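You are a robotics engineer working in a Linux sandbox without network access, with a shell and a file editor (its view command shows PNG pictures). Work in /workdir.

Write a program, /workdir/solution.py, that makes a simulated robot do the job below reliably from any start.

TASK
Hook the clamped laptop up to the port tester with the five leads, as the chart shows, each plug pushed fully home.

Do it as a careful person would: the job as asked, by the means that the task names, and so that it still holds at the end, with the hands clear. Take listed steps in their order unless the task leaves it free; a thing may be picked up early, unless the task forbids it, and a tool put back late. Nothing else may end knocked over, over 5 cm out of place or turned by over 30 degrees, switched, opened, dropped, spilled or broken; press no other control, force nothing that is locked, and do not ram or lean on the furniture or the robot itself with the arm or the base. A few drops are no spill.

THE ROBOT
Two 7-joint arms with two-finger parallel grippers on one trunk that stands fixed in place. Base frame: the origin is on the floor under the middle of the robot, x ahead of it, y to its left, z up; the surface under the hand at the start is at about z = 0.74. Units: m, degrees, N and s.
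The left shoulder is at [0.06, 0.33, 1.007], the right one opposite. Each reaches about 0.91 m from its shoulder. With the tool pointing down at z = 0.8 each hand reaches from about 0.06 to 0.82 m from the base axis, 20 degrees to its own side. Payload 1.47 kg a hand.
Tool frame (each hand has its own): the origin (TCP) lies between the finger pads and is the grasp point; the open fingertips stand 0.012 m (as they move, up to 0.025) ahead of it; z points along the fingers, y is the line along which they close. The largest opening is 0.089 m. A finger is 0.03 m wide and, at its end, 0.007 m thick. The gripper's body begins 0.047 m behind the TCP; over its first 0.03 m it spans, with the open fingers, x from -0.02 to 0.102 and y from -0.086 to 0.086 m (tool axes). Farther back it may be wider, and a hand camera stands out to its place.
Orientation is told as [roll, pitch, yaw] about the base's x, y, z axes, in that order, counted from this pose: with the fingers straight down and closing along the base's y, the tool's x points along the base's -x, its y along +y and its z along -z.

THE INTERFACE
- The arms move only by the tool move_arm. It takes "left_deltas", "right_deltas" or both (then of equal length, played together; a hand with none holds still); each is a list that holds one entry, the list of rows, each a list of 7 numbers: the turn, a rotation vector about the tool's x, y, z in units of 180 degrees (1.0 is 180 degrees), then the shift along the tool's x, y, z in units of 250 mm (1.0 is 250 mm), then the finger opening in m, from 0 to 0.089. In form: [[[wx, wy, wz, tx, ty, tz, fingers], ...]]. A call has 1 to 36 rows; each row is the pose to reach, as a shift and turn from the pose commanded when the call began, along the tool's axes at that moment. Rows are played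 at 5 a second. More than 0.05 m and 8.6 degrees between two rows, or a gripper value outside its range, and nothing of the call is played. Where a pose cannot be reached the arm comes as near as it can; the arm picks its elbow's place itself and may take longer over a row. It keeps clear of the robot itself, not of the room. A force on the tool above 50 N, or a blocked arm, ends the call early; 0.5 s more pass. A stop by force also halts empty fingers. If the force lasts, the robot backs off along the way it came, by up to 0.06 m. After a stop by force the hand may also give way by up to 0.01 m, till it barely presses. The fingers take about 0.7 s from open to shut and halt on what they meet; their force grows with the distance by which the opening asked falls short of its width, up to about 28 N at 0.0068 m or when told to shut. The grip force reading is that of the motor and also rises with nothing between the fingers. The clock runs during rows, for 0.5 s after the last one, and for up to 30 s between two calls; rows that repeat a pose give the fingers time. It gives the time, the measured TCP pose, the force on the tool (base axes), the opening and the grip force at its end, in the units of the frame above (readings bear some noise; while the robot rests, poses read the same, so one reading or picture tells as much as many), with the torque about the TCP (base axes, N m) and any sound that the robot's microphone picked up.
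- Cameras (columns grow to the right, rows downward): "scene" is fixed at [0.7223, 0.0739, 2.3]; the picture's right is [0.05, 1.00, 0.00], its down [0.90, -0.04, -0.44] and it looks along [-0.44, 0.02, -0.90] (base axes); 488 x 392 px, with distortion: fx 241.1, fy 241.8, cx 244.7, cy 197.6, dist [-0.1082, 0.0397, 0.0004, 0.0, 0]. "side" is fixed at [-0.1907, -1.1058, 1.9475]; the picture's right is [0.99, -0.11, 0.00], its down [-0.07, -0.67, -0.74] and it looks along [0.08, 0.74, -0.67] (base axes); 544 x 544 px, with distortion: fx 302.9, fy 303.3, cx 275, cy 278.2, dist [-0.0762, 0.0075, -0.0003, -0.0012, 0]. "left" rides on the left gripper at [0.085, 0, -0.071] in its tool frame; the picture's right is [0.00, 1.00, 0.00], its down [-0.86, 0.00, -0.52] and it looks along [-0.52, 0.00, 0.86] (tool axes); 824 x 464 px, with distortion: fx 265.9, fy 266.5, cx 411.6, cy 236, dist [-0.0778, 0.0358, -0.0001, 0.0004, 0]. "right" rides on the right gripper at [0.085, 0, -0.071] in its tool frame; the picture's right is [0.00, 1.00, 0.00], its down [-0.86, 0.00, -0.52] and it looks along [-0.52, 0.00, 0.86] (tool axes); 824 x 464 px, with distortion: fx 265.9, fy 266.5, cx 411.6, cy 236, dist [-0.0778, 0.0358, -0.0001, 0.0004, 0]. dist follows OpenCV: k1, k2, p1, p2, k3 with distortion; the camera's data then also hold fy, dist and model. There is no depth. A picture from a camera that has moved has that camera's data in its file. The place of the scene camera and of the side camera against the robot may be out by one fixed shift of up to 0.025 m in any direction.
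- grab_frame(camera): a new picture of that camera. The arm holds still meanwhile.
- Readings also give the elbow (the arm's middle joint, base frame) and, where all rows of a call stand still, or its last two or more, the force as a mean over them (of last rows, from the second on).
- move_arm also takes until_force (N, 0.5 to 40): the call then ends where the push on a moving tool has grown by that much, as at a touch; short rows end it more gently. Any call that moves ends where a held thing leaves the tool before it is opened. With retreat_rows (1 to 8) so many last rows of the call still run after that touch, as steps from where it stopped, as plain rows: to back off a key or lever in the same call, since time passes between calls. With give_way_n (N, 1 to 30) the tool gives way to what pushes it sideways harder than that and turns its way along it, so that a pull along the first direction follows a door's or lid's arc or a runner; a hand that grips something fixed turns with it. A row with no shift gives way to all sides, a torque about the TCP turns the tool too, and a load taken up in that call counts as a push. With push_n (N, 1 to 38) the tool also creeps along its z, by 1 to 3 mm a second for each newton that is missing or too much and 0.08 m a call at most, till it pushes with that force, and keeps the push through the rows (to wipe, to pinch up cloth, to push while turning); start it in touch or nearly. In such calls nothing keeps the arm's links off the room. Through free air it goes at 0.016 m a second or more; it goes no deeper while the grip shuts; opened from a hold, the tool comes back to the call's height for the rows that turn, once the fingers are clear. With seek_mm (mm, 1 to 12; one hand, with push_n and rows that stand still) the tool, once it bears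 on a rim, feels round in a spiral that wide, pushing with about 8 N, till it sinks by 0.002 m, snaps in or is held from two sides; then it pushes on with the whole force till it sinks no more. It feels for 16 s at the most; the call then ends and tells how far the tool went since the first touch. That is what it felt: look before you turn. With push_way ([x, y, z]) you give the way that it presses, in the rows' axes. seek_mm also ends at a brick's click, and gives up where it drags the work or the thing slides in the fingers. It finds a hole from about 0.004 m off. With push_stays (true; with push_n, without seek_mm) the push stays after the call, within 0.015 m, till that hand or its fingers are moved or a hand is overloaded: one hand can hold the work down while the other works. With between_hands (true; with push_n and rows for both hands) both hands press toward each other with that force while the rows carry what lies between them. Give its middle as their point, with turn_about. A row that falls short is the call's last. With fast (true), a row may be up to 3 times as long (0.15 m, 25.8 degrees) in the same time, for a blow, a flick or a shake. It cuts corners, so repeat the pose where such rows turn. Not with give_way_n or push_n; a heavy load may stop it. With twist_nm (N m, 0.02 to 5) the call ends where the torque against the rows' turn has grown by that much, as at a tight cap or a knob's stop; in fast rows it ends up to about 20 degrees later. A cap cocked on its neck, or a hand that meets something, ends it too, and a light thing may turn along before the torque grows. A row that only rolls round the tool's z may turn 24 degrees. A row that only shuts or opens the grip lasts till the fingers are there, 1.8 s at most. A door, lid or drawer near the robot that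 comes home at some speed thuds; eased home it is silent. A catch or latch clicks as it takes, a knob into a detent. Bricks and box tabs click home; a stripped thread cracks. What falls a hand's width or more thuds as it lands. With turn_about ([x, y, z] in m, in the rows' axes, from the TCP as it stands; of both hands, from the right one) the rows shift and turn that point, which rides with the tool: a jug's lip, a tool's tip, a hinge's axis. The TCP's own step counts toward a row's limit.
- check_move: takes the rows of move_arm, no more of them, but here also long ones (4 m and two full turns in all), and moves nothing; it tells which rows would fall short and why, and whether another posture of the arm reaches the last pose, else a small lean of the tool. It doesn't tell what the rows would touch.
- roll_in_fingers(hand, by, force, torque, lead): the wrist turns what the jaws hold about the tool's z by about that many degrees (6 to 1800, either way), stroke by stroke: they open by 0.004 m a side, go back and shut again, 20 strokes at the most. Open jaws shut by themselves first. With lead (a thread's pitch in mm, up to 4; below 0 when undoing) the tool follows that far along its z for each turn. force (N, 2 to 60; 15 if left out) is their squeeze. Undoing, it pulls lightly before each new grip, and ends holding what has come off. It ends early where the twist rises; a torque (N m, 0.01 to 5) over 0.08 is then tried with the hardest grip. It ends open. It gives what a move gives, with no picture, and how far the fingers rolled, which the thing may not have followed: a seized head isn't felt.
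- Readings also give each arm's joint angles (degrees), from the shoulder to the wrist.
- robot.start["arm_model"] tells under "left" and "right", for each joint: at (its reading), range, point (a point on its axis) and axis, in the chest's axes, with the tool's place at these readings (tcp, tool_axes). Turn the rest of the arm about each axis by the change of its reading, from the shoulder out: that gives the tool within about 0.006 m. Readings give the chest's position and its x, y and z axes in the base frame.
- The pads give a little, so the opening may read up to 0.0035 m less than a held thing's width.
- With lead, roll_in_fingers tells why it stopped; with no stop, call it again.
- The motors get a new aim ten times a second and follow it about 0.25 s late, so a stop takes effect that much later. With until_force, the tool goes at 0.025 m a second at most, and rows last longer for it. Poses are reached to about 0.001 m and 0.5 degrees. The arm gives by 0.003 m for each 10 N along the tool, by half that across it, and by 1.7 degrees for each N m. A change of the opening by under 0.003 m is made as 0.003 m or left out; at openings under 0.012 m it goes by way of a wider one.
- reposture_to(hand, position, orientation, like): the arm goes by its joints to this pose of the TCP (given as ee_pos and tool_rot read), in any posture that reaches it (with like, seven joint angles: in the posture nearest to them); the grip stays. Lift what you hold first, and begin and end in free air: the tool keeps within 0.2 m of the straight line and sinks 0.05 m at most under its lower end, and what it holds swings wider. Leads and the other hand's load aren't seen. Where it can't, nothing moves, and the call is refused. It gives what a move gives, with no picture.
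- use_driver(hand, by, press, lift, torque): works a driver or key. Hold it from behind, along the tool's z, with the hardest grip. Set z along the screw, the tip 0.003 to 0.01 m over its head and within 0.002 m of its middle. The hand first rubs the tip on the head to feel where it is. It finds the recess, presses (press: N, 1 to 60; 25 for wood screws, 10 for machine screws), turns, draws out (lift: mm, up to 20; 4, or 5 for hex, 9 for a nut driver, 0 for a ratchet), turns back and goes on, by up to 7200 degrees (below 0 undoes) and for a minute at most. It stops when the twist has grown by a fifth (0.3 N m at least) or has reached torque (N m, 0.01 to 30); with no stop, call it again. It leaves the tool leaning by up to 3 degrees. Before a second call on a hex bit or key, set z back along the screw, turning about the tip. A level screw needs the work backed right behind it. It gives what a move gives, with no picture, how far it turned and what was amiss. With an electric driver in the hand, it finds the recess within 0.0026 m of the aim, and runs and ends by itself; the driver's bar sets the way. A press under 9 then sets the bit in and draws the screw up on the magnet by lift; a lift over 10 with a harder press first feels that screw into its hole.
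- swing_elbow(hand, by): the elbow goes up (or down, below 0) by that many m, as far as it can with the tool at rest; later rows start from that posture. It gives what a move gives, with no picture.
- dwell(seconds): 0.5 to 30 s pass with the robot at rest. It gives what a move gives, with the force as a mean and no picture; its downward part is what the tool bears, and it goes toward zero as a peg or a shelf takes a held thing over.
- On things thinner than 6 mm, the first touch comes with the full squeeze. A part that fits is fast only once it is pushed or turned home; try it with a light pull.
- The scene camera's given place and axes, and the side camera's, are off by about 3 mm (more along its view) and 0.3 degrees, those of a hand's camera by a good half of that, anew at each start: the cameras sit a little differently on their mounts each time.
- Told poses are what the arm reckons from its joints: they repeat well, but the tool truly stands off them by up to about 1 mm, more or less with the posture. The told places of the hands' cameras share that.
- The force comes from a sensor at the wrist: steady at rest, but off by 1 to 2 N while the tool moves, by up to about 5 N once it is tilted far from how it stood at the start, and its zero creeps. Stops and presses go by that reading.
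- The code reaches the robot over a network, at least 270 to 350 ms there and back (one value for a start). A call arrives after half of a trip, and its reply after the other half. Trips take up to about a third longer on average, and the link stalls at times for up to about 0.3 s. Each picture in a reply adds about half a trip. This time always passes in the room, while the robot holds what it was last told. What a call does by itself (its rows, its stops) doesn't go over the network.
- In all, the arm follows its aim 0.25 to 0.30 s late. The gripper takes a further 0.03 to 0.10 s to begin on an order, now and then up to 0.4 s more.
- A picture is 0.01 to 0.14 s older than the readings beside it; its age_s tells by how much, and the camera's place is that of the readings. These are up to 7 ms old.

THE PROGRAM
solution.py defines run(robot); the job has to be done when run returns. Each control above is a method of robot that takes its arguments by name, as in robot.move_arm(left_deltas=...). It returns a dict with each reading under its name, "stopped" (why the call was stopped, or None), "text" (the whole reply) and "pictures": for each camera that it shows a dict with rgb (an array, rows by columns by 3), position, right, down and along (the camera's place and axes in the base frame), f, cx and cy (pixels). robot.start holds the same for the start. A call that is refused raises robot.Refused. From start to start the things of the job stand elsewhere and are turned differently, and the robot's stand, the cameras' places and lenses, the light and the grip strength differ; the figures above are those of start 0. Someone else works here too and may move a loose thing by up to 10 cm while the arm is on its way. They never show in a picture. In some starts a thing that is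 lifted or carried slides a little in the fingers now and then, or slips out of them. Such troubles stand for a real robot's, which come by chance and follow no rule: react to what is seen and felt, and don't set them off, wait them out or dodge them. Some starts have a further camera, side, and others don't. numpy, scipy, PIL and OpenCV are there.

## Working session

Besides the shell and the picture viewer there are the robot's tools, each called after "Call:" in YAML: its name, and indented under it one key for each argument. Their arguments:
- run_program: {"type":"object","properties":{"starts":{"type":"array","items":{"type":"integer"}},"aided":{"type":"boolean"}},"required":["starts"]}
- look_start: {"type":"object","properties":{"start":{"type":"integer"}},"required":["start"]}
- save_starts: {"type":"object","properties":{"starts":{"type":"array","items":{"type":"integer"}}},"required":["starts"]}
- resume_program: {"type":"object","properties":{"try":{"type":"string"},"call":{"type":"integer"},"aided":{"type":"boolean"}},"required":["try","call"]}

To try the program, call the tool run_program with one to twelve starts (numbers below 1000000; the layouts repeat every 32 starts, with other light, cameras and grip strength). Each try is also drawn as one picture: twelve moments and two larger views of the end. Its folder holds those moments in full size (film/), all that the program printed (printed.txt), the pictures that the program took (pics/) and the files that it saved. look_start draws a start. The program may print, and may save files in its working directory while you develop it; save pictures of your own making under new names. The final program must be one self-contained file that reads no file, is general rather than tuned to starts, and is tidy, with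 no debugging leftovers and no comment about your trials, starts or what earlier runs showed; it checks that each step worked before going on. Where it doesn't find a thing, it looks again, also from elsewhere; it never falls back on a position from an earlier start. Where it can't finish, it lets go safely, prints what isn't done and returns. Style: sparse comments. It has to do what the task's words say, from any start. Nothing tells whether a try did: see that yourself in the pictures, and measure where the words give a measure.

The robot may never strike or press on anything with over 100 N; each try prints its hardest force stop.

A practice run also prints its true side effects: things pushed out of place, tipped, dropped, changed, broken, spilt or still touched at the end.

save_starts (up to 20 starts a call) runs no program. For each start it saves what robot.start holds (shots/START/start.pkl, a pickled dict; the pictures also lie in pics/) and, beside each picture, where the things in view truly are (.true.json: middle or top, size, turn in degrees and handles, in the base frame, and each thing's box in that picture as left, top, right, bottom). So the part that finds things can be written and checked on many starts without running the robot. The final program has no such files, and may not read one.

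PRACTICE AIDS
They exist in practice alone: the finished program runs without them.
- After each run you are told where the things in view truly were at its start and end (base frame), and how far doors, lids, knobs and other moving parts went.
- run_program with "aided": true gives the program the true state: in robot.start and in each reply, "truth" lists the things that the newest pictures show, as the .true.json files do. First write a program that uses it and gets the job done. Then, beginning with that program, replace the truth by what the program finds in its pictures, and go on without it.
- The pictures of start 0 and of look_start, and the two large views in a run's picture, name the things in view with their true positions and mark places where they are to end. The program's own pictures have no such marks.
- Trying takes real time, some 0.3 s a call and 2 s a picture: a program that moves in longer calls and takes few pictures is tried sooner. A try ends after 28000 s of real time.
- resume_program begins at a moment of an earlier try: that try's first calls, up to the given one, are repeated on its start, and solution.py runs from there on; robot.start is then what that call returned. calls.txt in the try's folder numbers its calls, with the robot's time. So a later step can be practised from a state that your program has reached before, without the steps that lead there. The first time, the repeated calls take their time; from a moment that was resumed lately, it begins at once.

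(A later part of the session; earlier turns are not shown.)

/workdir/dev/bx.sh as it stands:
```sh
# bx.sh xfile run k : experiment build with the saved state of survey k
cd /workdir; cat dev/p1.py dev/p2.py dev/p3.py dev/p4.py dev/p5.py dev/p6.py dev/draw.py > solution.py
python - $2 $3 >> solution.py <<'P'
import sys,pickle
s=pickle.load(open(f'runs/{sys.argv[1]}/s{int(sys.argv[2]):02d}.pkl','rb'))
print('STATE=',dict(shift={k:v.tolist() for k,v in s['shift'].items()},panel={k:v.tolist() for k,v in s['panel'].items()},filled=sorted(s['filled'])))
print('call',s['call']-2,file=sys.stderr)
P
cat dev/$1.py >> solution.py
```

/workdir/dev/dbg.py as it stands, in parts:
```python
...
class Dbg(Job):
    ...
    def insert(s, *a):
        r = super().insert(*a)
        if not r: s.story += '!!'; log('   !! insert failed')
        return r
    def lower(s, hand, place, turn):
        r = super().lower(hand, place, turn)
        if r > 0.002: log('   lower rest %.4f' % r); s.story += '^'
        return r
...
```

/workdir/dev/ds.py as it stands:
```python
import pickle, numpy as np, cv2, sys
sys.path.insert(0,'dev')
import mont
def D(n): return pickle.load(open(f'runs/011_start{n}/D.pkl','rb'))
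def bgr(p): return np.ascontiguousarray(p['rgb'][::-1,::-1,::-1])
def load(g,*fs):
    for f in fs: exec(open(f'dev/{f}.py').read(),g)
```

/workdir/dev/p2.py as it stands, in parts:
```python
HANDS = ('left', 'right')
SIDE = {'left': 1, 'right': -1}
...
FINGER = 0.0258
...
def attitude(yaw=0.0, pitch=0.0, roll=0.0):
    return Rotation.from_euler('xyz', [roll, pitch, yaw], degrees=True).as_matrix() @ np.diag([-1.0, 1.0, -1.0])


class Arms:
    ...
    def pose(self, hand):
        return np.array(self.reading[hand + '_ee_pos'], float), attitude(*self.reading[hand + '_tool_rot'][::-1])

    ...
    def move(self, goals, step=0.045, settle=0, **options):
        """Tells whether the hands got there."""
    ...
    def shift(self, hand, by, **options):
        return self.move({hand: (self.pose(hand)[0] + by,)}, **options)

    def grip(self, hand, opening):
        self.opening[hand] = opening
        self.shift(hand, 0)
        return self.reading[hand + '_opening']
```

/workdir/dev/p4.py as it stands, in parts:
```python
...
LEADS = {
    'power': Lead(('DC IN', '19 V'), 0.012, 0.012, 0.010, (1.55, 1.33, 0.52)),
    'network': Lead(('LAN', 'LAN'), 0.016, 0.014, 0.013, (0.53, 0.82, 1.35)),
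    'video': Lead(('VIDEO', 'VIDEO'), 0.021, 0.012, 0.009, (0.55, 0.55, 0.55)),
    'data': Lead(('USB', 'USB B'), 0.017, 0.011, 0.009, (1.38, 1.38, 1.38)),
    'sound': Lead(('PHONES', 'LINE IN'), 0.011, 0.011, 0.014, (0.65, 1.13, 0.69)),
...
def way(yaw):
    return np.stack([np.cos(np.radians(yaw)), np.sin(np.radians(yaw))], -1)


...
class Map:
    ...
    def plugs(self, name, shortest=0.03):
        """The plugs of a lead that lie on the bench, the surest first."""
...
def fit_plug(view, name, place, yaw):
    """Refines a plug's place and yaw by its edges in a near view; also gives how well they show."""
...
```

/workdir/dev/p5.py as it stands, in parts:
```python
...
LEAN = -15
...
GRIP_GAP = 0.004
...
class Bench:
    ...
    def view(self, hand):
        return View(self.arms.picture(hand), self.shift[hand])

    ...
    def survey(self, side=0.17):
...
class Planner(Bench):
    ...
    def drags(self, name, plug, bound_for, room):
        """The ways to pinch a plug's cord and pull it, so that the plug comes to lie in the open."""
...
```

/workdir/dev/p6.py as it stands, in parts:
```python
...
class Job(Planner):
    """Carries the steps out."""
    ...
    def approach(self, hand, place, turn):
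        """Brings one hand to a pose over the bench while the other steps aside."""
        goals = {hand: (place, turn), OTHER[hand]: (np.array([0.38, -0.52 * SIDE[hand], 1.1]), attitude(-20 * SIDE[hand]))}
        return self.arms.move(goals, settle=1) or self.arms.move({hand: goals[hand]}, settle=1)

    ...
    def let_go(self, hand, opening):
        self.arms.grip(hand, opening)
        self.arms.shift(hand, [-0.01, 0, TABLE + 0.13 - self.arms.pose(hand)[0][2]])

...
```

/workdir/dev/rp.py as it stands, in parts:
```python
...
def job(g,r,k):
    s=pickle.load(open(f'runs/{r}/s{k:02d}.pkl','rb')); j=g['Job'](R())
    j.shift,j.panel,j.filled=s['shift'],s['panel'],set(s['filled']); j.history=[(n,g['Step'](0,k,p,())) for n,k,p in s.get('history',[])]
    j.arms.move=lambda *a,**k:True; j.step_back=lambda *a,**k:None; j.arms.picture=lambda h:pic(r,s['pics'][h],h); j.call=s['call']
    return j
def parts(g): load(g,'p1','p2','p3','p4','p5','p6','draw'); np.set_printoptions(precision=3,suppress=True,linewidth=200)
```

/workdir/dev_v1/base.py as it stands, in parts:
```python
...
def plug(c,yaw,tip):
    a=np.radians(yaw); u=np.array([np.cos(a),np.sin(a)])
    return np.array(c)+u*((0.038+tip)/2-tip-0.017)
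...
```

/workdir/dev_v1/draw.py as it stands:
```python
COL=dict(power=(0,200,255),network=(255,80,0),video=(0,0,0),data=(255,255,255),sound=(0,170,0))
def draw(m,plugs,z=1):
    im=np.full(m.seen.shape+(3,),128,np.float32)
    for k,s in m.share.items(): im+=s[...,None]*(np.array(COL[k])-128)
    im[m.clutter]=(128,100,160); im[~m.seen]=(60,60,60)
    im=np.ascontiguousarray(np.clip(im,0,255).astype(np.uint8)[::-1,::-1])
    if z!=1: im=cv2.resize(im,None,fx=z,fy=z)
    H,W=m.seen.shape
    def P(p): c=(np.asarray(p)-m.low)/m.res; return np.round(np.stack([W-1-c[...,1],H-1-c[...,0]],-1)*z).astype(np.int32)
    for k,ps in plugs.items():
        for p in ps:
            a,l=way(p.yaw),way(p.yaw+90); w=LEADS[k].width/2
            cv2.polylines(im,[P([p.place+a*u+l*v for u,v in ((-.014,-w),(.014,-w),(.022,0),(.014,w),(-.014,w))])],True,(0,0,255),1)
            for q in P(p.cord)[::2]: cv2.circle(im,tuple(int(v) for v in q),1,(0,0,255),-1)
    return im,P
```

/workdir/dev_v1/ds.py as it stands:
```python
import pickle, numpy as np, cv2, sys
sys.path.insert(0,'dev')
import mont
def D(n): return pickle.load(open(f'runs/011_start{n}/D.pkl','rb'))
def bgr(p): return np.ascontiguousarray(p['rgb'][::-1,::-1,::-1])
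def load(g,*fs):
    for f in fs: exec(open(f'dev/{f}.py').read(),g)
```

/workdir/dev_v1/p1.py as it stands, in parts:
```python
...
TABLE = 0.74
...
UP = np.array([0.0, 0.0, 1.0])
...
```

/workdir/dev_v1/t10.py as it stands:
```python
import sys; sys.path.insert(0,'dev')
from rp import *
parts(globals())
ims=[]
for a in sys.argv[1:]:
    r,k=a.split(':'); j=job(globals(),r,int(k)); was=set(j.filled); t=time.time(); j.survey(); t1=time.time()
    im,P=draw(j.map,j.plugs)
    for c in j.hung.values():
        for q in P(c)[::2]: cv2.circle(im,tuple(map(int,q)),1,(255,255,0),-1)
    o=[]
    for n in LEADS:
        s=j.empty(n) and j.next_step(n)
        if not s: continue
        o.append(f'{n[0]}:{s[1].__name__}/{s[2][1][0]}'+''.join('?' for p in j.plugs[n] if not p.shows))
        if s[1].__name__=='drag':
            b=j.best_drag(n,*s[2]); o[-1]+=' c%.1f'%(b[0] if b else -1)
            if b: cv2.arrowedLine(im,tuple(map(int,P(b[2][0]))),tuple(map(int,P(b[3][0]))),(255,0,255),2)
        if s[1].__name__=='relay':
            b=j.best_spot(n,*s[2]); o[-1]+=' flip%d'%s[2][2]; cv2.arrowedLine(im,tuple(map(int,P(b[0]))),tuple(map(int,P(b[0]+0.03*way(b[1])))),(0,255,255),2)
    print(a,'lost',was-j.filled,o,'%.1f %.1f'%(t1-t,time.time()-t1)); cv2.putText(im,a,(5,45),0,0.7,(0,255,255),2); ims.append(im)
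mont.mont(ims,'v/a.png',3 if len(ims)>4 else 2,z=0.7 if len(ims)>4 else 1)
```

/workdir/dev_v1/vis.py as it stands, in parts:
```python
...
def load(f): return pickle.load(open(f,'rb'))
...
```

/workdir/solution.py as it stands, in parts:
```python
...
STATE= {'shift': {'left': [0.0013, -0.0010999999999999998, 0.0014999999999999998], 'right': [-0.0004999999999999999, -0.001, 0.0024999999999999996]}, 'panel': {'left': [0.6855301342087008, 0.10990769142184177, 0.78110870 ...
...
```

View /workdir/v/a.png

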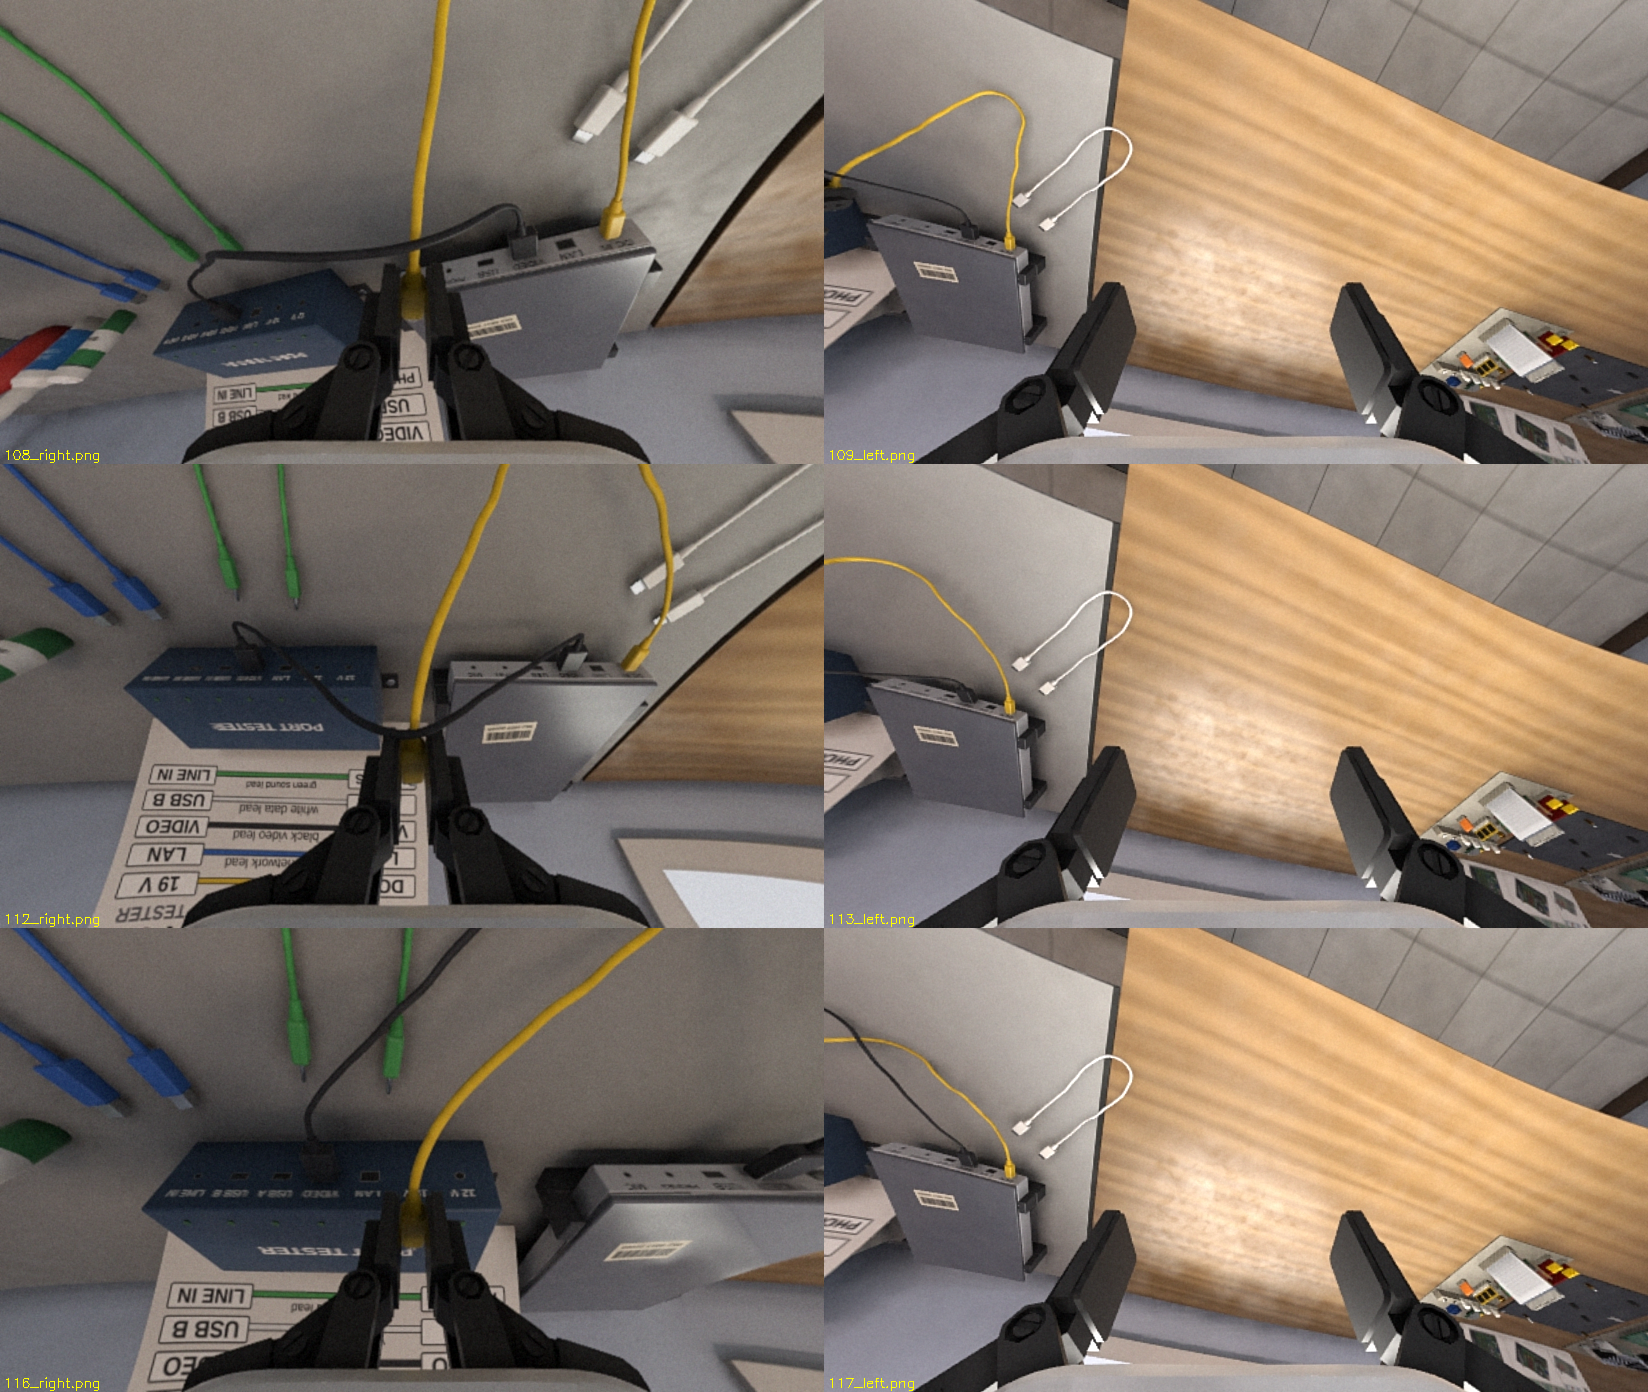

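```bash
cd /workdir && grep -v "reposture\|fit_\|search_\|mounting" runs/028_start4/log.txt | sed 's/ t=[0-9]* call [0-9]*//' | cut -c1-150 | head -90; cat dev/ms.py dev/t10.py dev/draw.py; python dev/ms.py 028_start4 0 2 4 6 8 10 12 13 14
```

```text
0 plug_in video c0.2 (0.12 0.04 -21) left
1 plug_in video c0.2 (0.14 -0.02 -19) right
2 plug_in power c0.2 (0.21 0.01 -0) right
3 drag power c1.2 left (0.21 0.03 64)>(0.26 -0.06 64)
4 plug_in power c0.3 (0.25 0.03 87) left
5 drag sound c1.4 left (0.26 -0.23 26)>(0.31 -0.26 35)
6 plug_in sound c0.1 (0.12 -0.19 32) right
7 plug_in sound c0.3 (0.14 -0.14 42) left
8 drag data c1.5 left (0.15 0.17 10)>(0.33 0.16 8)
9 drag data c1.4 left (0.19 0.12 10)>(0.30 0.11 7)
10 relay data c1.5 (0.24 0.12 9) ('left', 0, -15) >(0.23 0.00 -35)
11 plug_in data c0.2 (0.22 0.19 18) left
12 plug_in data c0.3 (0.22 -0.02 -79) right
13 drag network c4.4 right (0.10 -0.29 -62)>(0.20 -0.17 -53)
14 drag network c4.1 right (0.21 -0.24 -87)>(0.21 -0.21 -87)
15 drag network c4.1 right (0.22 -0.21 -77)>(0.22 -0.18 -77)
16 drag network c4.1 right (0.23 -0.19 -85)>(0.24 -0.16 -77)
17 drag network c4.1 left (0.24 -0.16 82)>(0.24 -0.13 92)
18 drag network c4.1 left (0.25 -0.18 81)>(0.25 -0.15 89)
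19 drag network c4.1 left (0.25 -0.14 70)>(0.25 -0.11 79)
20 drag network c4.1 left (0.27 -0.17 70)>(0.26 -0.14 76)
21 drag network c4.1 left (0.26 -0.12 57)>(0.24 -0.08 67)
22 drag network c4.1 left (0.25 -0.09 52)>(0.24 -0.06 65)
23 drag network c4.1 right (0.24 -0.07 50)>(0.22 -0.04 61)
24 drag network c4.1 right (0.23 -0.04 47)>(0.21 -0.02 58)
25 drag network c4.1 right (0.22 -0.02 45)>(0.20 0.01 55)
26 drag network c4.1 right (0.20 0.01 49)>(0.18 0.03 54)
27 drag network c4.5 right (0.08 -0.01 -45)>(0.06 0.01 14)
28 drag network c7.4 right (0.20 0.01 42)>(0.18 0.03 47)
29 relay network c9.0 (0.22 -0.01 -132) ('right', 0, -15) >(0.23 0.00 -35)
30 drag network c4.1 right (0.28 0.01 -72)>(0.29 0.04 -57)
31 drag network c4.1 left (0.29 0.08 42)>(0.30 0.11 102)
32 drag network c4.1 left (0.29 0.13 12)>(0.30 0.16 99)
   lower rest 0.0026
33 drag network c4.1 left (0.27 0.12 -22)>(0.27 0.15 86)
34 drag network c4.1 left (0.22 0.17 -33)>(0.21 0.20 82)
35 drag network c1.2 left (0.22 0.08 -50)>(0.29 0.14 -41)
36 relay network c3.0 (0.25 0.10 -45) ('left', 0, -15) >(0.23 0.00 -35)
37 drag network c4.1 left (0.29 0.11 63)>(0.30 0.13 117)
38 relay network c3.0 (0.23 0.09 -27) ('left', 0, -15) >(0.23 0.00 -35)
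39 drag network c3.3 right (0.19 0.12 -81)>(0.28 0.25 -70)
40 drag network c1.6 left (0.21 0.13 -50)>(0.30 0.24 -52)
  !! survey 41 misses ['network']
41 relay network c3.0 (0.25 0.18 -54) ('right', 0, -15) >(0.23 0.00 35)
  !! survey 42 misses ['network']
42 plug_in network c4.3 (0.23 -0.01 1) right
   !! opening 0.014
   !! pick failed
  !! survey 43 misses ['network']
43 relay network c6.0 (0.24 -0.00 -19) ('right', 0, -15) >(0.23 0.00 -35)
   !! opening 0.014
   !! pick failed
  !! survey 44 misses ['network']
44 plug_in network c6.3 (0.24 -0.01 -22) right
   !! opening 0.014
   !! pick failed
  !! survey 45 misses ['network']
45 drag network c4.7 right (0.29 0.03 -37)>(0.30 0.06 -38)
46 drag network c1.5 left (0.31 0.05 -39)>(0.25 -0.21 -77)
  !! survey 47 misses ['network']
47 relay network c3.0 (0.22 -0.29 -49) ('right', 0, -15) >(0.23 0.00 35)
   !! opening 0.014
   !! pick failed
  !! survey 48 misses ['network']
48 drag network c4.5 right (0.29 -0.02 22)>(0.30 -0.05 47)
  !! heard thud, thud, thud call 632
  !! survey 49 misses ['network']
  !! survey 50 misses ['network']
  !! survey 51 misses ['network']
import sys,glob; sys.path.insert(0,'dev'); import mont
r=sys.argv[1]; ks=[int(k) for k in sys.argv[2:]]
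fs=[f'runs/{r}/m{k:02d}.png' for k in ks]
mont.mont(fs,'v/a.png',3 if len(fs)>4 else 2,z=0.7 if len(fs)>4 else 1)
import sys; sys.path.insert(0,'dev')
from rp import *
parts(globals())
ims=[]; full='-v' in sys.argv
for a in sys.argv[1:]:
    if a=='-v': continue
    r,ks=a.split(':')
    for k in ks.split(','):
        j=job(globals(),r,int(k)); was=set(j.filled); t=time.time(); j.survey(); t1=time.time()
        im,P=draw(j.map,j.plugs,j.hung); n,s=j.next_step()
        print(r[-7:],k,was-j.filled or '',s and told(j,n,s),'%.1f %.1f'%(t1-t,time.time()-t1))
        if s: mark(im,P,s)
        if full:
            for n in LEADS:
                if j.plugs[n]: print('   rank %.1f'%j.rank(n),[told(j,n,s) for s in j.steps(n)])
        cv2.putText(im,r[-7:]+':'+k,(5,45),0,0.7,(0,255,255),2); ims.append(im)
mont.mont(ims,'v/a.png',3 if len(ims)>4 else 2,z=0.7 if len(ims)>4 else 1)
COL=dict(power=(0,200,255),network=(255,80,0),video=(0,0,0),data=(255,255,255),sound=(0,170,0))
def draw(m,plugs,hung={},z=1):
    im=np.full(m.seen.shape+(3,),128,np.float32)
    for k,s in m.share.items(): im+=s[...,None]*(np.array(COL[k])-128)
    im[m.clutter]=(128,100,160); im[~m.seen]=(60,60,60)
    im=np.ascontiguousarray(np.clip(im,0,255).astype(np.uint8)[::-1,::-1])
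    if z!=1: im=cv2.resize(im,None,fx=z,fy=z)
    H,W=m.seen.shape
    def P(p): c=(np.asarray(p)-m.low)/m.res; return np.round(np.stack([W-1-c[...,1],H-1-c[...,0]],-1)*z).astype(np.int32)
    for k,ps in plugs.items():
        for p in ps:
            a,l=way(p.yaw),way(p.yaw+90); w=LEADS[k].width/2
            cv2.polylines(im,[P([p.place+a*u+l*v for u,v in ((-.014,-w),(.014,-w),(.022,0),(.014,w),(-.014,w))])],True,(0,0,255) if p.shows else (255,255,0),1)
            for q in P(p.cord)[::2]: cv2.circle(im,tuple(int(v) for v in q),1,(0,0,255),-1)
    for c in hung.values():
        for q in P(c)[::2]: cv2.circle(im, tuple(map(int, q)), 1, (255, 255, 0), -1)
    return im,P

def mark(im,P,t):
    p=lambda x:tuple(map(int,P(x)))
    if t.kind=='drag': cv2.arrowedLine(im,p(t.details[1][0]),p(t.details[2][0]),(255,0,255),2)
    else: cv2.circle(im,p(t.place),25,(255,0,255),2)
    if t.kind=='relay': q,y=t.details[2]; cv2.arrowedLine(im,p(q-0.015*way(y)),p(q+0.02*way(y)),(0,255,255),2,tipLength=0.3)
def told(j,name,t):
    at=lambda p,y:'(%.2f %.2f %.0f)'%(j.face-p[0],p[1]-j.middle,wrap(y))
    d=t.details
    return '%s %s c%.1f '%(t.kind,name,t.cost)+(f'{d[0]} {at(*d[1])}>{at(*d[2])}' if t.kind=='drag' else at(d[0].place,d[0].yaw)+(f' {d[1]}' if t.kind=='plug_in' else f' {tuple(d[1])} >{at(*d[2])}'))
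```

View /workdir/v/a.png

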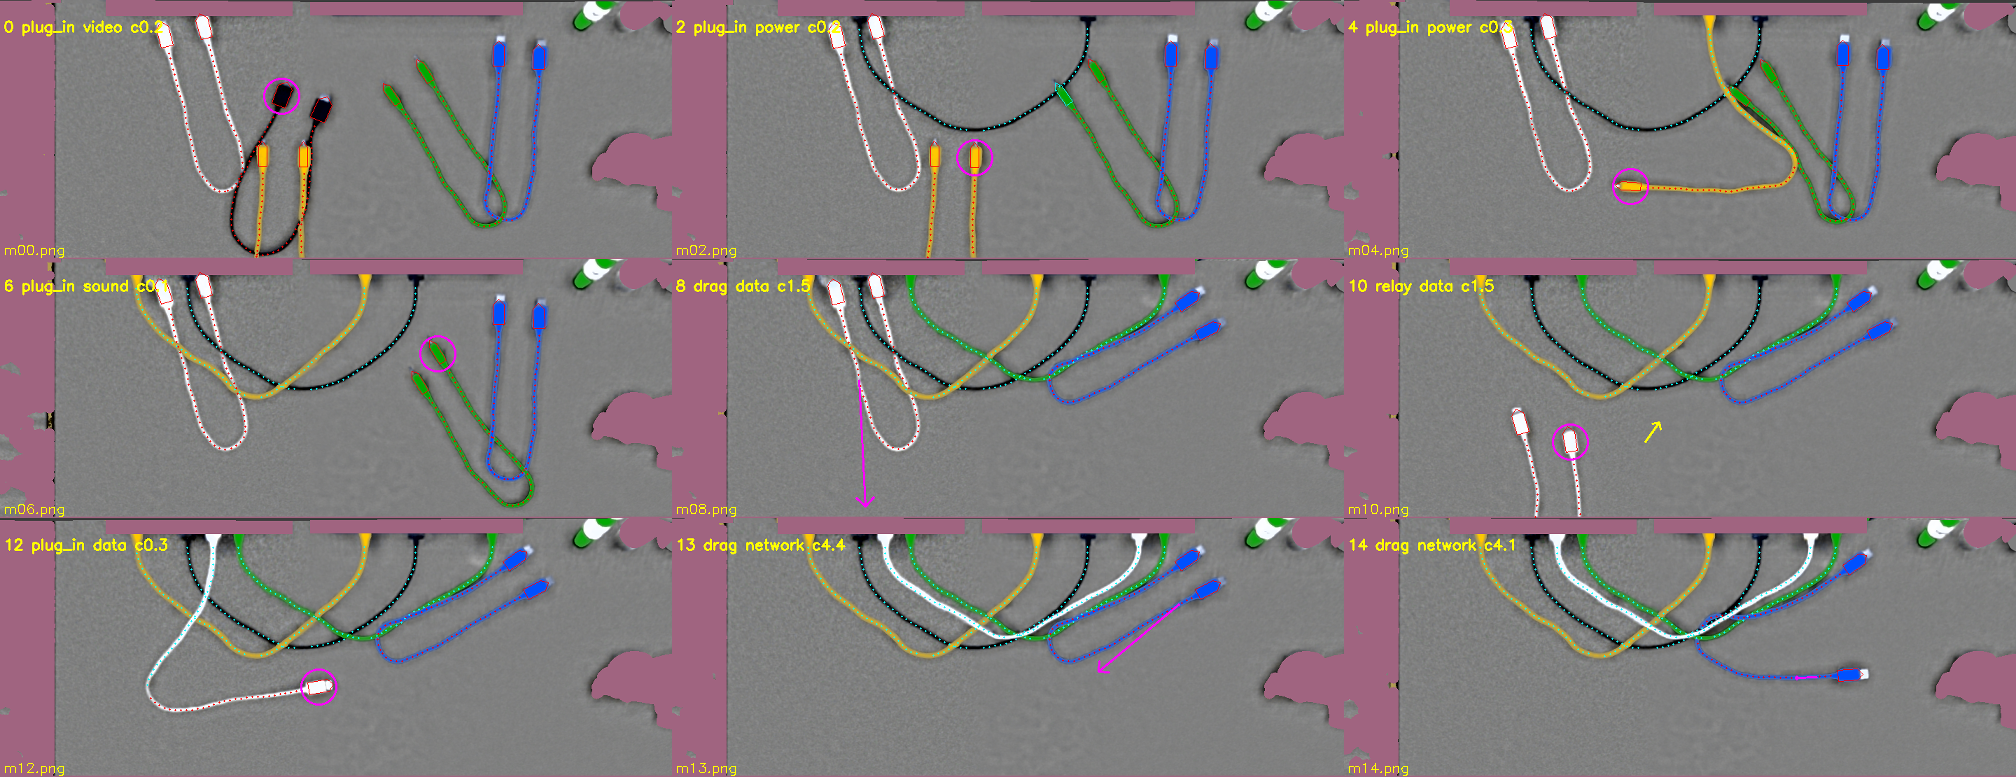

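```bash
cd /workdir && python dev/ms.py 028_start4 22 27 29 30 35 36 37 38 39 40 41 42; cat dev/rp.py
```

```text
import sys,json,pickle,glob,time; sys.path.insert(0,'dev')
from ds import *
def pic(r,n,h):
    g=[int(l.split()[0]) for l in open(f'runs/{r}/calls.txt') if 'grab' in l]
    fs=sorted((f[:-4] for f in glob.glob(f'runs/{r}/pics/*.png') if '/000_' not in f),key=lambda f:int(f.split('/')[-1].split('_')[0]))
    f=fs[next(i for i,c in enumerate(g) if c>=n)]; assert f.endswith(h),f; p=json.load(open(f+'.json')); p['rgb']=cv2.imread(f+'.png')[...,::-1]; return p
class R: start={}
def job(g,r,k):
    s=pickle.load(open(f'runs/{r}/s{k:02d}.pkl','rb')); j=g['Job'](R())
    j.shift,j.panel,j.filled=s['shift'],s['panel'],set(s['filled']); j.history=[(n,g['Step'](0,k,p,())) for n,k,p in s.get('history',[])]
    j.arms.move=lambda *a,**k:True; j.step_back=lambda *a,**k:None; j.arms.picture=lambda h:pic(r,s['pics'][h],h); j.call=s['call']
    return j
def parts(g): load(g,'p1','p2','p3','p4','p5','p6','draw'); np.set_printoptions(precision=3,suppress=True,linewidth=200)
```

View /workdir/v/a.png

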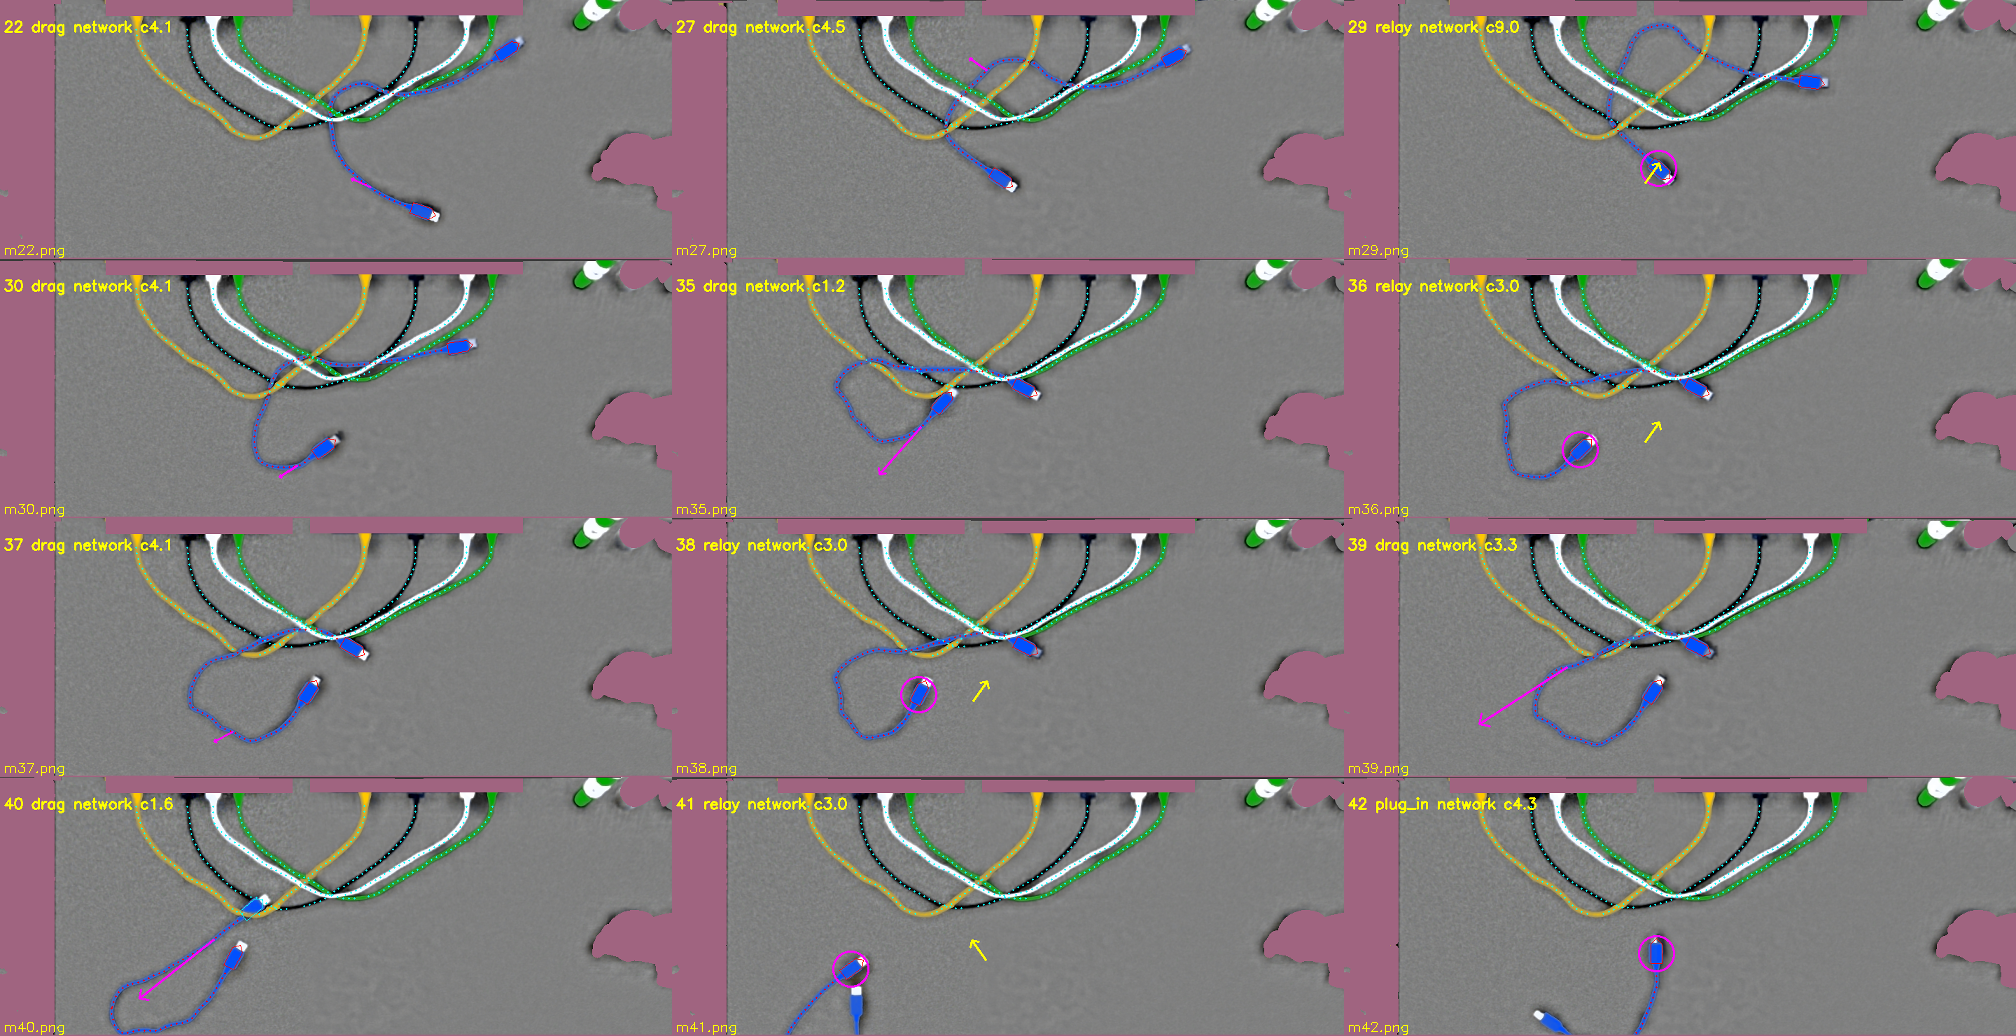

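```bash
cd /workdir && nproc && cat > dev/t19.py <<'E'
import sys,re,os; sys.path.insert(0,'dev')
from rp import *
parts(globals())
from multiprocessing import Pool
def one(a):
    r,k,name,v=a
    try:
        out=[]
        for kk in (k,k+1):
            j=job(globals(),r,kk); j.survey(); o=np.array([j.face,j.middle])
            out.append(dict(plugs=[(p.place-o,p.yaw,p.cord-o,p.shows) for p in j.plugs[name]],hung={q:c-o for q,c in j.hung.items()}))
        return r,k,name,v,out
    except Exception as e: return None
L=[]
for r in sorted(os.listdir('runs')):
    if r[:3] in ('018','020','028') and os.path.exists(f'runs/{r}/log.txt'):
        for l in open(f'runs/{r}/log.txt'):
            m=re.match(r'(\d+) t=.* drag (\w+) c\S+ \w+ \((.*)\)>\((.*)\)',l)
            if m: L.append((r,int(m[1]),m[2],[float(x) for x in (m[3]+' '+m[4]).split()]))
print(len(L))
cv2.setNumThreads(1)
with Pool(4) as p: D=[d for d in p.map(one,L) if d]
pickle.dump(D,open('dev/drags.pkl','wb')); print(len(D))
E
time OMP_NUM_THREADS=1 python dev/t19.py
```

```text
2
179
179
real	3m31.003s
user	6m48.818s
sys	0m6.604s
```

```bash
cd /workdir && cat > dev/t20.py <<'E'
import sys,pickle; sys.path.insert(0,'dev')
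import numpy as np
from scipy.spatial import distance
D=pickle.load(open('dev/drags.pkl','rb'))
rows=[]
for r,k,name,v,(a,b) in D:
    s,e=np.array([-v[0],v[1]]),np.array([-v[3],v[4]]); pull=np.linalg.norm(e-s)
    if pull<0.05 or len(a['plugs'])!=len(b['plugs']) or not a['plugs']: continue
    ds=[distance.cdist([s],p[2])[0] for p in a['plugs']]; n=int(np.argmin([d.min() for d in ds])); L=0.024+0.004*ds[n].argmin()
    p=a['plugs'][n]; pred=e+L*(p[0]-e)/np.linalg.norm(p[0]-e)
    m=int(np.argmin([np.linalg.norm(q[0]-pred) for q in b['plugs']])); q=b['plugs'][m]
    u=(p[0]-e)/np.linalg.norm(p[0]-e); err=q[0]-pred
    t=f'{r[2:3]}_{r[9:]}:{k} {name[:3]} pull{pull*100:3.0f} L{L*100:3.0f} d{-e[0]*100:3.0f} err{err@u*100:3.0f}{np.cross(u,err)*100:3.0f}'
    if len(a['plugs'])==2:
        P,Q=a['plugs'][1-n],b['plugs'][1-m]; w=(e-s)/pull; mv=Q[0]-P[0]
        al=-np.array([np.cos(np.radians(P[1])),np.sin(np.radians(P[1]))])@w
        t+=f' | slack{(0.476-L-np.linalg.norm(P[0]-e))*100:3.0f} al{al:4.1f} mv{mv@w*100:3.0f}{np.cross(w,mv)*100:3.0f} d{-P[0][0]*100:3.0f}>{-Q[0][0]*100:3.0f} gap{np.linalg.norm(Q[0]-q[0])*100:3.0f}'
    print(t)
E
python -W ignore dev/t20.py | awk '{ $1=$1; print }' | grep '|' | head -100
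```

```text
8_0:0 vid pull 20 L 16 d 36 err 1 -1 | slack -4 al 0.5 mv 14 12 d 11> 28 gap 7
8_0:1 vid pull 7 L 6 d 29 err -0 2 | slack 25 al 0.8 mv 0 -0 d 28> 28 gap 13
8_0:12 sou pull 15 L 6 d 27 err 2 2 | slack 19 al 1.0 mv 3 -0 d 5> 8 gap 12
8_0:13 sou pull 6 L 4 d 18 err -0 0 | slack 35 al 1.0 mv -1 -0 d 18> 18 gap 8
8_0:16 dat pull 9 L 16 d 31 err 0 -0 | slack 6 al 1.0 mv 7 0 d 6> 13 gap 6
8_0:20 net pull 6 L 16 d 28 err 0 0 | slack 8 al 1.0 mv 5 0 d 6> 11 gap 6
8_4:5 sou pull 6 L 21 d 34 err -0 0 | slack -1 al 1.0 mv 7 0 d 8> 15 gap 6
8_4:8 dat pull 19 L 14 d 34 err 0 1 | slack 2 al 1.0 mv 11 -1 d 2> 13 gap 9
8_4:9 dat pull 11 L 12 d 35 err 1 1 | slack 18 al 1.0 mv 1 0 d 21> 22 gap 6
8_4:13 net pull 14 L 4 d 19 err 2 -6 | slack 25 al 1.0 mv 0 -0 d 5> 5 gap 16
8_4:16 net pull 7 L 25 d 30 err-13 -0 | slack -7 al-0.3 mv -0 0 d 5> 5 gap 31
8_4:17 net pull 7 L 7 d 29 err 6 -0 | slack 13 al-0.7 mv 0 0 d 5> 5 gap 31
8_4:18 net pull 19 L 23 d 30 err -2 -0 | slack -1 al-0.6 mv -0 -0 d 5> 5 gap 31
8_4:21 net pull 10 L 19 d 16 err -8 0 | slack 12 al-1.0 mv 0 0 d 5> 5 gap 28
8_7:2 sou pull 13 L 16 d 39 err 0 -0 | slack 1 al 1.0 mv 12 -1 d 10> 21 gap 6
8_7:5 dat pull 25 L 21 d 37 err -1 1 | slack-19 al 0.9 mv 25 -6 d 6> 26 gap 6
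8_7:6 dat pull 8 L 4 d 29 err 1 -0 | slack 29 al 1.0 mv -0 0 d 26> 26 gap 10
8_7:12 net pull 7 L 5 d 16 err -0 -0 | slack 30 al 1.0 mv 0 -0 d 9> 9 gap 9
8_9:2 vid pull 20 L 14 d 34 err -6 3 | slack 5 al 1.0 mv -2 -1 d 6> 4 gap 23
8_9:3 vid pull 10 L 16 d 30 err -5 -1 | slack -5 al 0.7 mv 6 -8 d 4> 13 gap 19
8_9:4 vid pull 13 L 15 d 26 err 1 -7 | slack 20 al 0.7 mv 0 1 d 28> 27 gap 15
8_9:5 vid pull 9 L 7 d 25 err -1 -0 | slack 32 al 1.0 mv 1 0 d 27> 28 gap 9
8_9:11 pow pull 15 L 13 d 25 err 3 -1 | slack 6 al 1.0 mv 6 -0 d 7> 10 gap 9
8_9:12 pow pull 13 L 9 d 22 err 1 0 | slack 23 al 1.0 mv 2 1 d 19> 19 gap 6
8_9:19 net pull 12 L 4 d 24 err 1 2 | slack 26 al 0.9 mv 0 0 d 7> 7 gap 13
8_2:2 sou pull 12 L 5 d 25 err 1 -2 | slack 22 al 1.0 mv 0 -0 d 6> 6 gap 15
8_2:6 pow pull 18 L 17 d 38 err 0 0 | slack -5 al 1.0 mv 17 1 d 3> 19 gap 5
8_33:2 sou pull 9 L 14 d 31 err 0 1 | slack 9 al 1.0 mv 4 -0 d 9> 13 gap 7
8_33:3 sou pull 11 L 15 d 39 err 0 0 | slack 10 al 1.0 mv 5 -1 d 17> 21 gap 6
8_33:6 pow pull 14 L 7 d 30 err 1 -4 | slack 17 al 0.9 mv 0 0 d 8> 8 gap 17
8_33:11 pow pull 17 L 4 d 27 err 0 -1 | slack 35 al 0.5 mv 0 -0 d 23> 23 gap 9
8_33:14 dat pull 16 L 14 d 33 err -1 1 | slack 2 al 1.0 mv 12 -1 d 2> 14 gap 8
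8_33:18 net pull 9 L 7 d 18 err 0 -0 | slack 24 al 1.0 mv -0 -0 d 6> 6 gap 11
8_35:2 pow pull 10 L 5 d 24 err 2 3 | slack 26 al 1.0 mv 0 0 d 7> 7 gap 13
8_35:5 sou pull 10 L 15 d 34 err 0 -1 | slack 6 al 1.0 mv 8 1 d 8> 16 gap 6
8_35:8 dat pull 10 L 4 d 22 err 1 -2 | slack 26 al 0.9 mv -0 0 d 5> 5 gap 13
8_35:9 dat pull 7 L 5 d 16 err -0 0 | slack 37 al 0.8 mv -0 0 d 17> 17 gap 8
8_35:13 net pull 8 L 4 d 18 err 1 -0 | slack 30 al 1.0 mv 0 0 d 7> 7 gap 10
8_35:14 net pull 15 L 21 d 40 err -0 -1 | slack -5 al 0.7 mv 12 3 d 13> 25 gap 8
8_37:10 dat pull 6 L 18 d 36 err -0 0 | slack 5 al 1.0 mv 4 -0 d 12> 16 gap 6
8_37:16 net pull 12 L 12 d 32 err 0 0 | slack 11 al 1.0 mv 5 0 d 9> 14 gap 9
8_38:4 sou pull 9 L 9 d 28 err 0 1 | slack 19 al 1.0 mv 1 -0 d 9> 10 gap 10
8_38:5 sou pull 6 L 4 d 20 err 0 -0 | slack 38 al 1.0 mv -0 -0 d 20> 20 gap 6
8_4:5 sou pull 6 L 18 d 31 err 0 -0 | slack 6 al 1.0 mv 4 -0 d 8> 12 gap 5
8_4:8 dat pull 18 L 12 d 33 err -0 1 | slack 4 al 1.0 mv 12 1 d 2> 14 gap 9
8_4:9 dat pull 11 L 5 d 30 err 1 -0 | slack 30 al 1.0 mv 0 0 d 21> 22 gap 8
8_4:13 net pull 16 L 4 d 20 err 4 -7 | slack 23 al 1.0 mv 1 0 d 4> 5 gap 16
8_4:35 net pull 9 L 4 d 29 err 1 -1 | slack 20 al 0.2 mv -0 -0 d 16> 16 gap 19
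8_4:39 net pull 16 L 20 d 28 err -0 4 | slack 2 al 0.9 mv 9 -5 d 23> 24 gap 7
8_42:3 vid pull 7 L 14 d 37 err 1 -1 | slack 10 al 1.0 mv -0 -0 d 14> 14 gap 10
8_42:4 vid pull 8 L 15 d 37 err -1 -0 | slack 14 al 1.0 mv 1 -0 d 22> 24 gap 7
8_42:7 pow pull 10 L 5 d 28 err 2 -3 | slack 26 al 1.0 mv 0 0 d 14> 14 gap 12
8_42:10 pow pull 15 L 18 d 40 err -0 -1 | slack 13 al 0.0 mv -0 3 d 23> 20 gap 11
8_42:13 dat pull 12 L 18 d 36 err -0 0 | slack -1 al 1.0 mv 11 -0 d 5> 16 gap 6
8_42:18 net pull 6 L 9 d 20 err -0 -0 | slack 23 al 0.9 mv 0 0 d 9> 9 gap 8
8_43:2 sou pull 9 L 14 d 33 err 0 1 | slack 9 al 1.0 mv 7 -1 d 9> 16 gap 6
8_43:6 pow pull 15 L 10 d 28 err 2 3 | slack 12 al 1.0 mv 0 0 d 3> 3 gap 16
8_43:7 pow pull 27 L 16 d 37 err -0 2 | slack -6 al 0.9 mv 19 3 d 17> 28 gap 7
8_43:10 dat pull 18 L 7 d 28 err 1 -2 | slack 14 al 1.0 mv 0 0 d 2> 2 gap 20
8_43:12 dat pull 15 L 4 d 20 err 0 0 | slack 23 al 0.2 mv -0 -0 d 22> 22 gap 23
8_43:15 net pull 14 L 15 d 31 err 0 -1 | slack 3 al 0.7 mv 7 3 d 2> 9 gap 8
8_44:2 pow pull 9 L 5 d 28 err 2 -2 | slack 28 al 1.0 mv 0 0 d 15> 15 gap 10
8_44:5 sou pull 10 L 16 d 32 err -0 -1 | slack 6 al 1.0 mv 8 0 d 6> 13 gap 7
8_44:8 dat pull 9 L 18 d 36 err -1 -0 | slack 2 al 1.0 mv 8 0 d 13> 20 gap 6
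8_44:12 net pull 7 L 5 d 15 err 0 -0 | slack 28 al 1.0 mv 0 -0 d 4> 4 gap 9
8_45:2 pow pull 11 L 20 d 35 err -3 3 | slack -4 al 1.0 mv 10 1 d 13> 17 gap 12
8_45:3 pow pull 9 L 7 d 30 err -0 -0 | slack 34 al 0.4 mv 0 0 d 28> 28 gap 6
8_45:10 sou pull 10 L 4 d 22 err 1 -1 | slack 27 al 1.0 mv 0 -0 d 6> 6 gap 12
8_45:11 sou pull 15 L 9 d 28 err 0 -0 | slack 21 al 1.0 mv 1 -0 d 17> 18 gap 10
8_45:14 dat pull 18 L 4 d 29 err -0 -1 | slack 22 al 1.0 mv 3 -1 d 8> 10 gap 15
8_45:15 dat pull 8 L 4 d 21 err 0 0 | slack 35 al 1.0 mv -0 0 d 26> 26 gap 10
8_45:19 net pull 11 L 10 d 30 err 1 1 | slack 15 al 1.0 mv 0 -0 d 8> 9 gap 12
8_46:0 vid pull 8 L 14 d 22 err 0 -0 | slack 12 al 1.0 mv 5 0 d 4> 9 gap 6
8_46:3 sou pull 8 L 8 d 24 err 1 0 | slack 24 al 1.0 mv 2 -0 d 8> 9 gap 8
8_46:6 dat pull 15 L 9 d 29 err -0 -0 | slack 13 al 0.6 mv 6 -4 d 19> 24 gap 11
8_46:7 dat pull 10 L 4 d 30 err 0 -4 | slack 19 al 1.0 mv 0 0 d 24> 24 gap 21
8_46:10 pow pull 14 L 8 d 26 err 2 2 | slack 18 al 1.0 mv 4 -0 d 7> 11 gap 12
8_46:11 pow pull 12 L 7 d 30 err 1 -0 | slack 24 al 1.0 mv 0 0 d 16> 17 gap 11
8_46:14 net pull 15 L 9 d 30 err 1 2 | slack 14 al 1.0 mv 0 -0 d 6> 6 gap 16
8_8:10 net pull 6 L 4 d 15 err 0 -0 | slack 32 al 1.0 mv -0 0 d 7> 7 gap 8
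```

```bash
cd /workdir && cat > dev/x10.py <<'E'

np.set_printoptions(precision=3,suppress=True,linewidth=200)
def restore(robot,s):
    j=Job(robot); j.shift={k:np.array(v) for k,v in s['shift'].items()}; j.panel={k:np.array(v) for k,v in s['panel'].items()}; j.filled=set(map(tuple,s['filled'])); return j
def run(robot):
    j=restore(robot,STATE); a=j.arms; j.survey(); name='network'; plug=j.plugs[name][0]; lead=LEADS[name]
    hand='right'; giver='left'
    print(plug.place,plug.yaw)
    def say(t):
        r=a.reading; print(t,r['stopped'],[(r[h+'_ee_pos'],r[h+'_tool_rot'],r[h+'_opening'],r[h+'_force']) for h in HANDS],[l for l in r['text'].split('\n') if 'reach' in l or 'short' in l or 'clear' in l])
    a.opening[giver]=lead.width+2*GRIP_GAP
    j.approach(giver,np.r_[plug.place+0.05*way(plug.yaw),TABLE+0.115],attitude(plug.yaw))
    *lie,c=fit_plug(j.view(giver),name,plug.place,plug.yaw); print(lie,c)
    j.lower(giver,np.r_[lie[0]+0.020*way(lie[1]),TABLE+0.003+FINGER],attitude(lie[1])); a.grip(giver,0); say('gripped')
    level=a.pose(giver)[0][2]
    a.shift(giver,0.1*UP,step=0.03)
    Q=np.array([j.face-0.22,j.middle,TABLE+0.13])
    def rolled(h,off,pitch):
        R=Rotation.from_euler('x',-45*SIDE[h],degrees=True).as_matrix(); return Q+R@off,R@attitude(0,pitch)
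    A=rolled(giver,np.array([0.020,0,level-TABLE-lead.width/2]),0)
    t=attitude(0,LEAN); off=np.array([-0.013,0,0.0044-lead.height/2])-FINGER*t[:,2]
    B=rolled(hand,off,LEAN)
    a.opening[hand]=lead.width+0.014
    print(a.move({giver:A},step=0.03,settle=1)); say('A')
    print(a.move({hand:(B[0]-0.08*B[1][:,2],B[1])},settle=1)); say('B0')
    robot.grab_frame(camera=hand)
    print(a.move({hand:B},step=0.005,until_force=4,settle=1)); say('B1')
    robot.grab_frame(camera=hand); robot.grab_frame(camera=giver)
    a.grip(hand,0); say('shut'); a.grip(giver,lead.height+0.012); say('open')
    a.shift(giver,-0.08*A[1][:,2],step=0.02); say('off')
    robot.grab_frame(camera=hand)
    j.approach(hand,Q+off,t); say('up')
    robot.grab_frame(camera=hand)
    global GRIP_BACK
    GRIP_BACK=0.013
    print(j.insert(name,hand,TABLE+lead.height/2+off[2]),a.sounds); j.let_go(hand,lead.width+0.008)
E
sh dev/bx.sh x10 028_start4 42
```

```text
call 518
```

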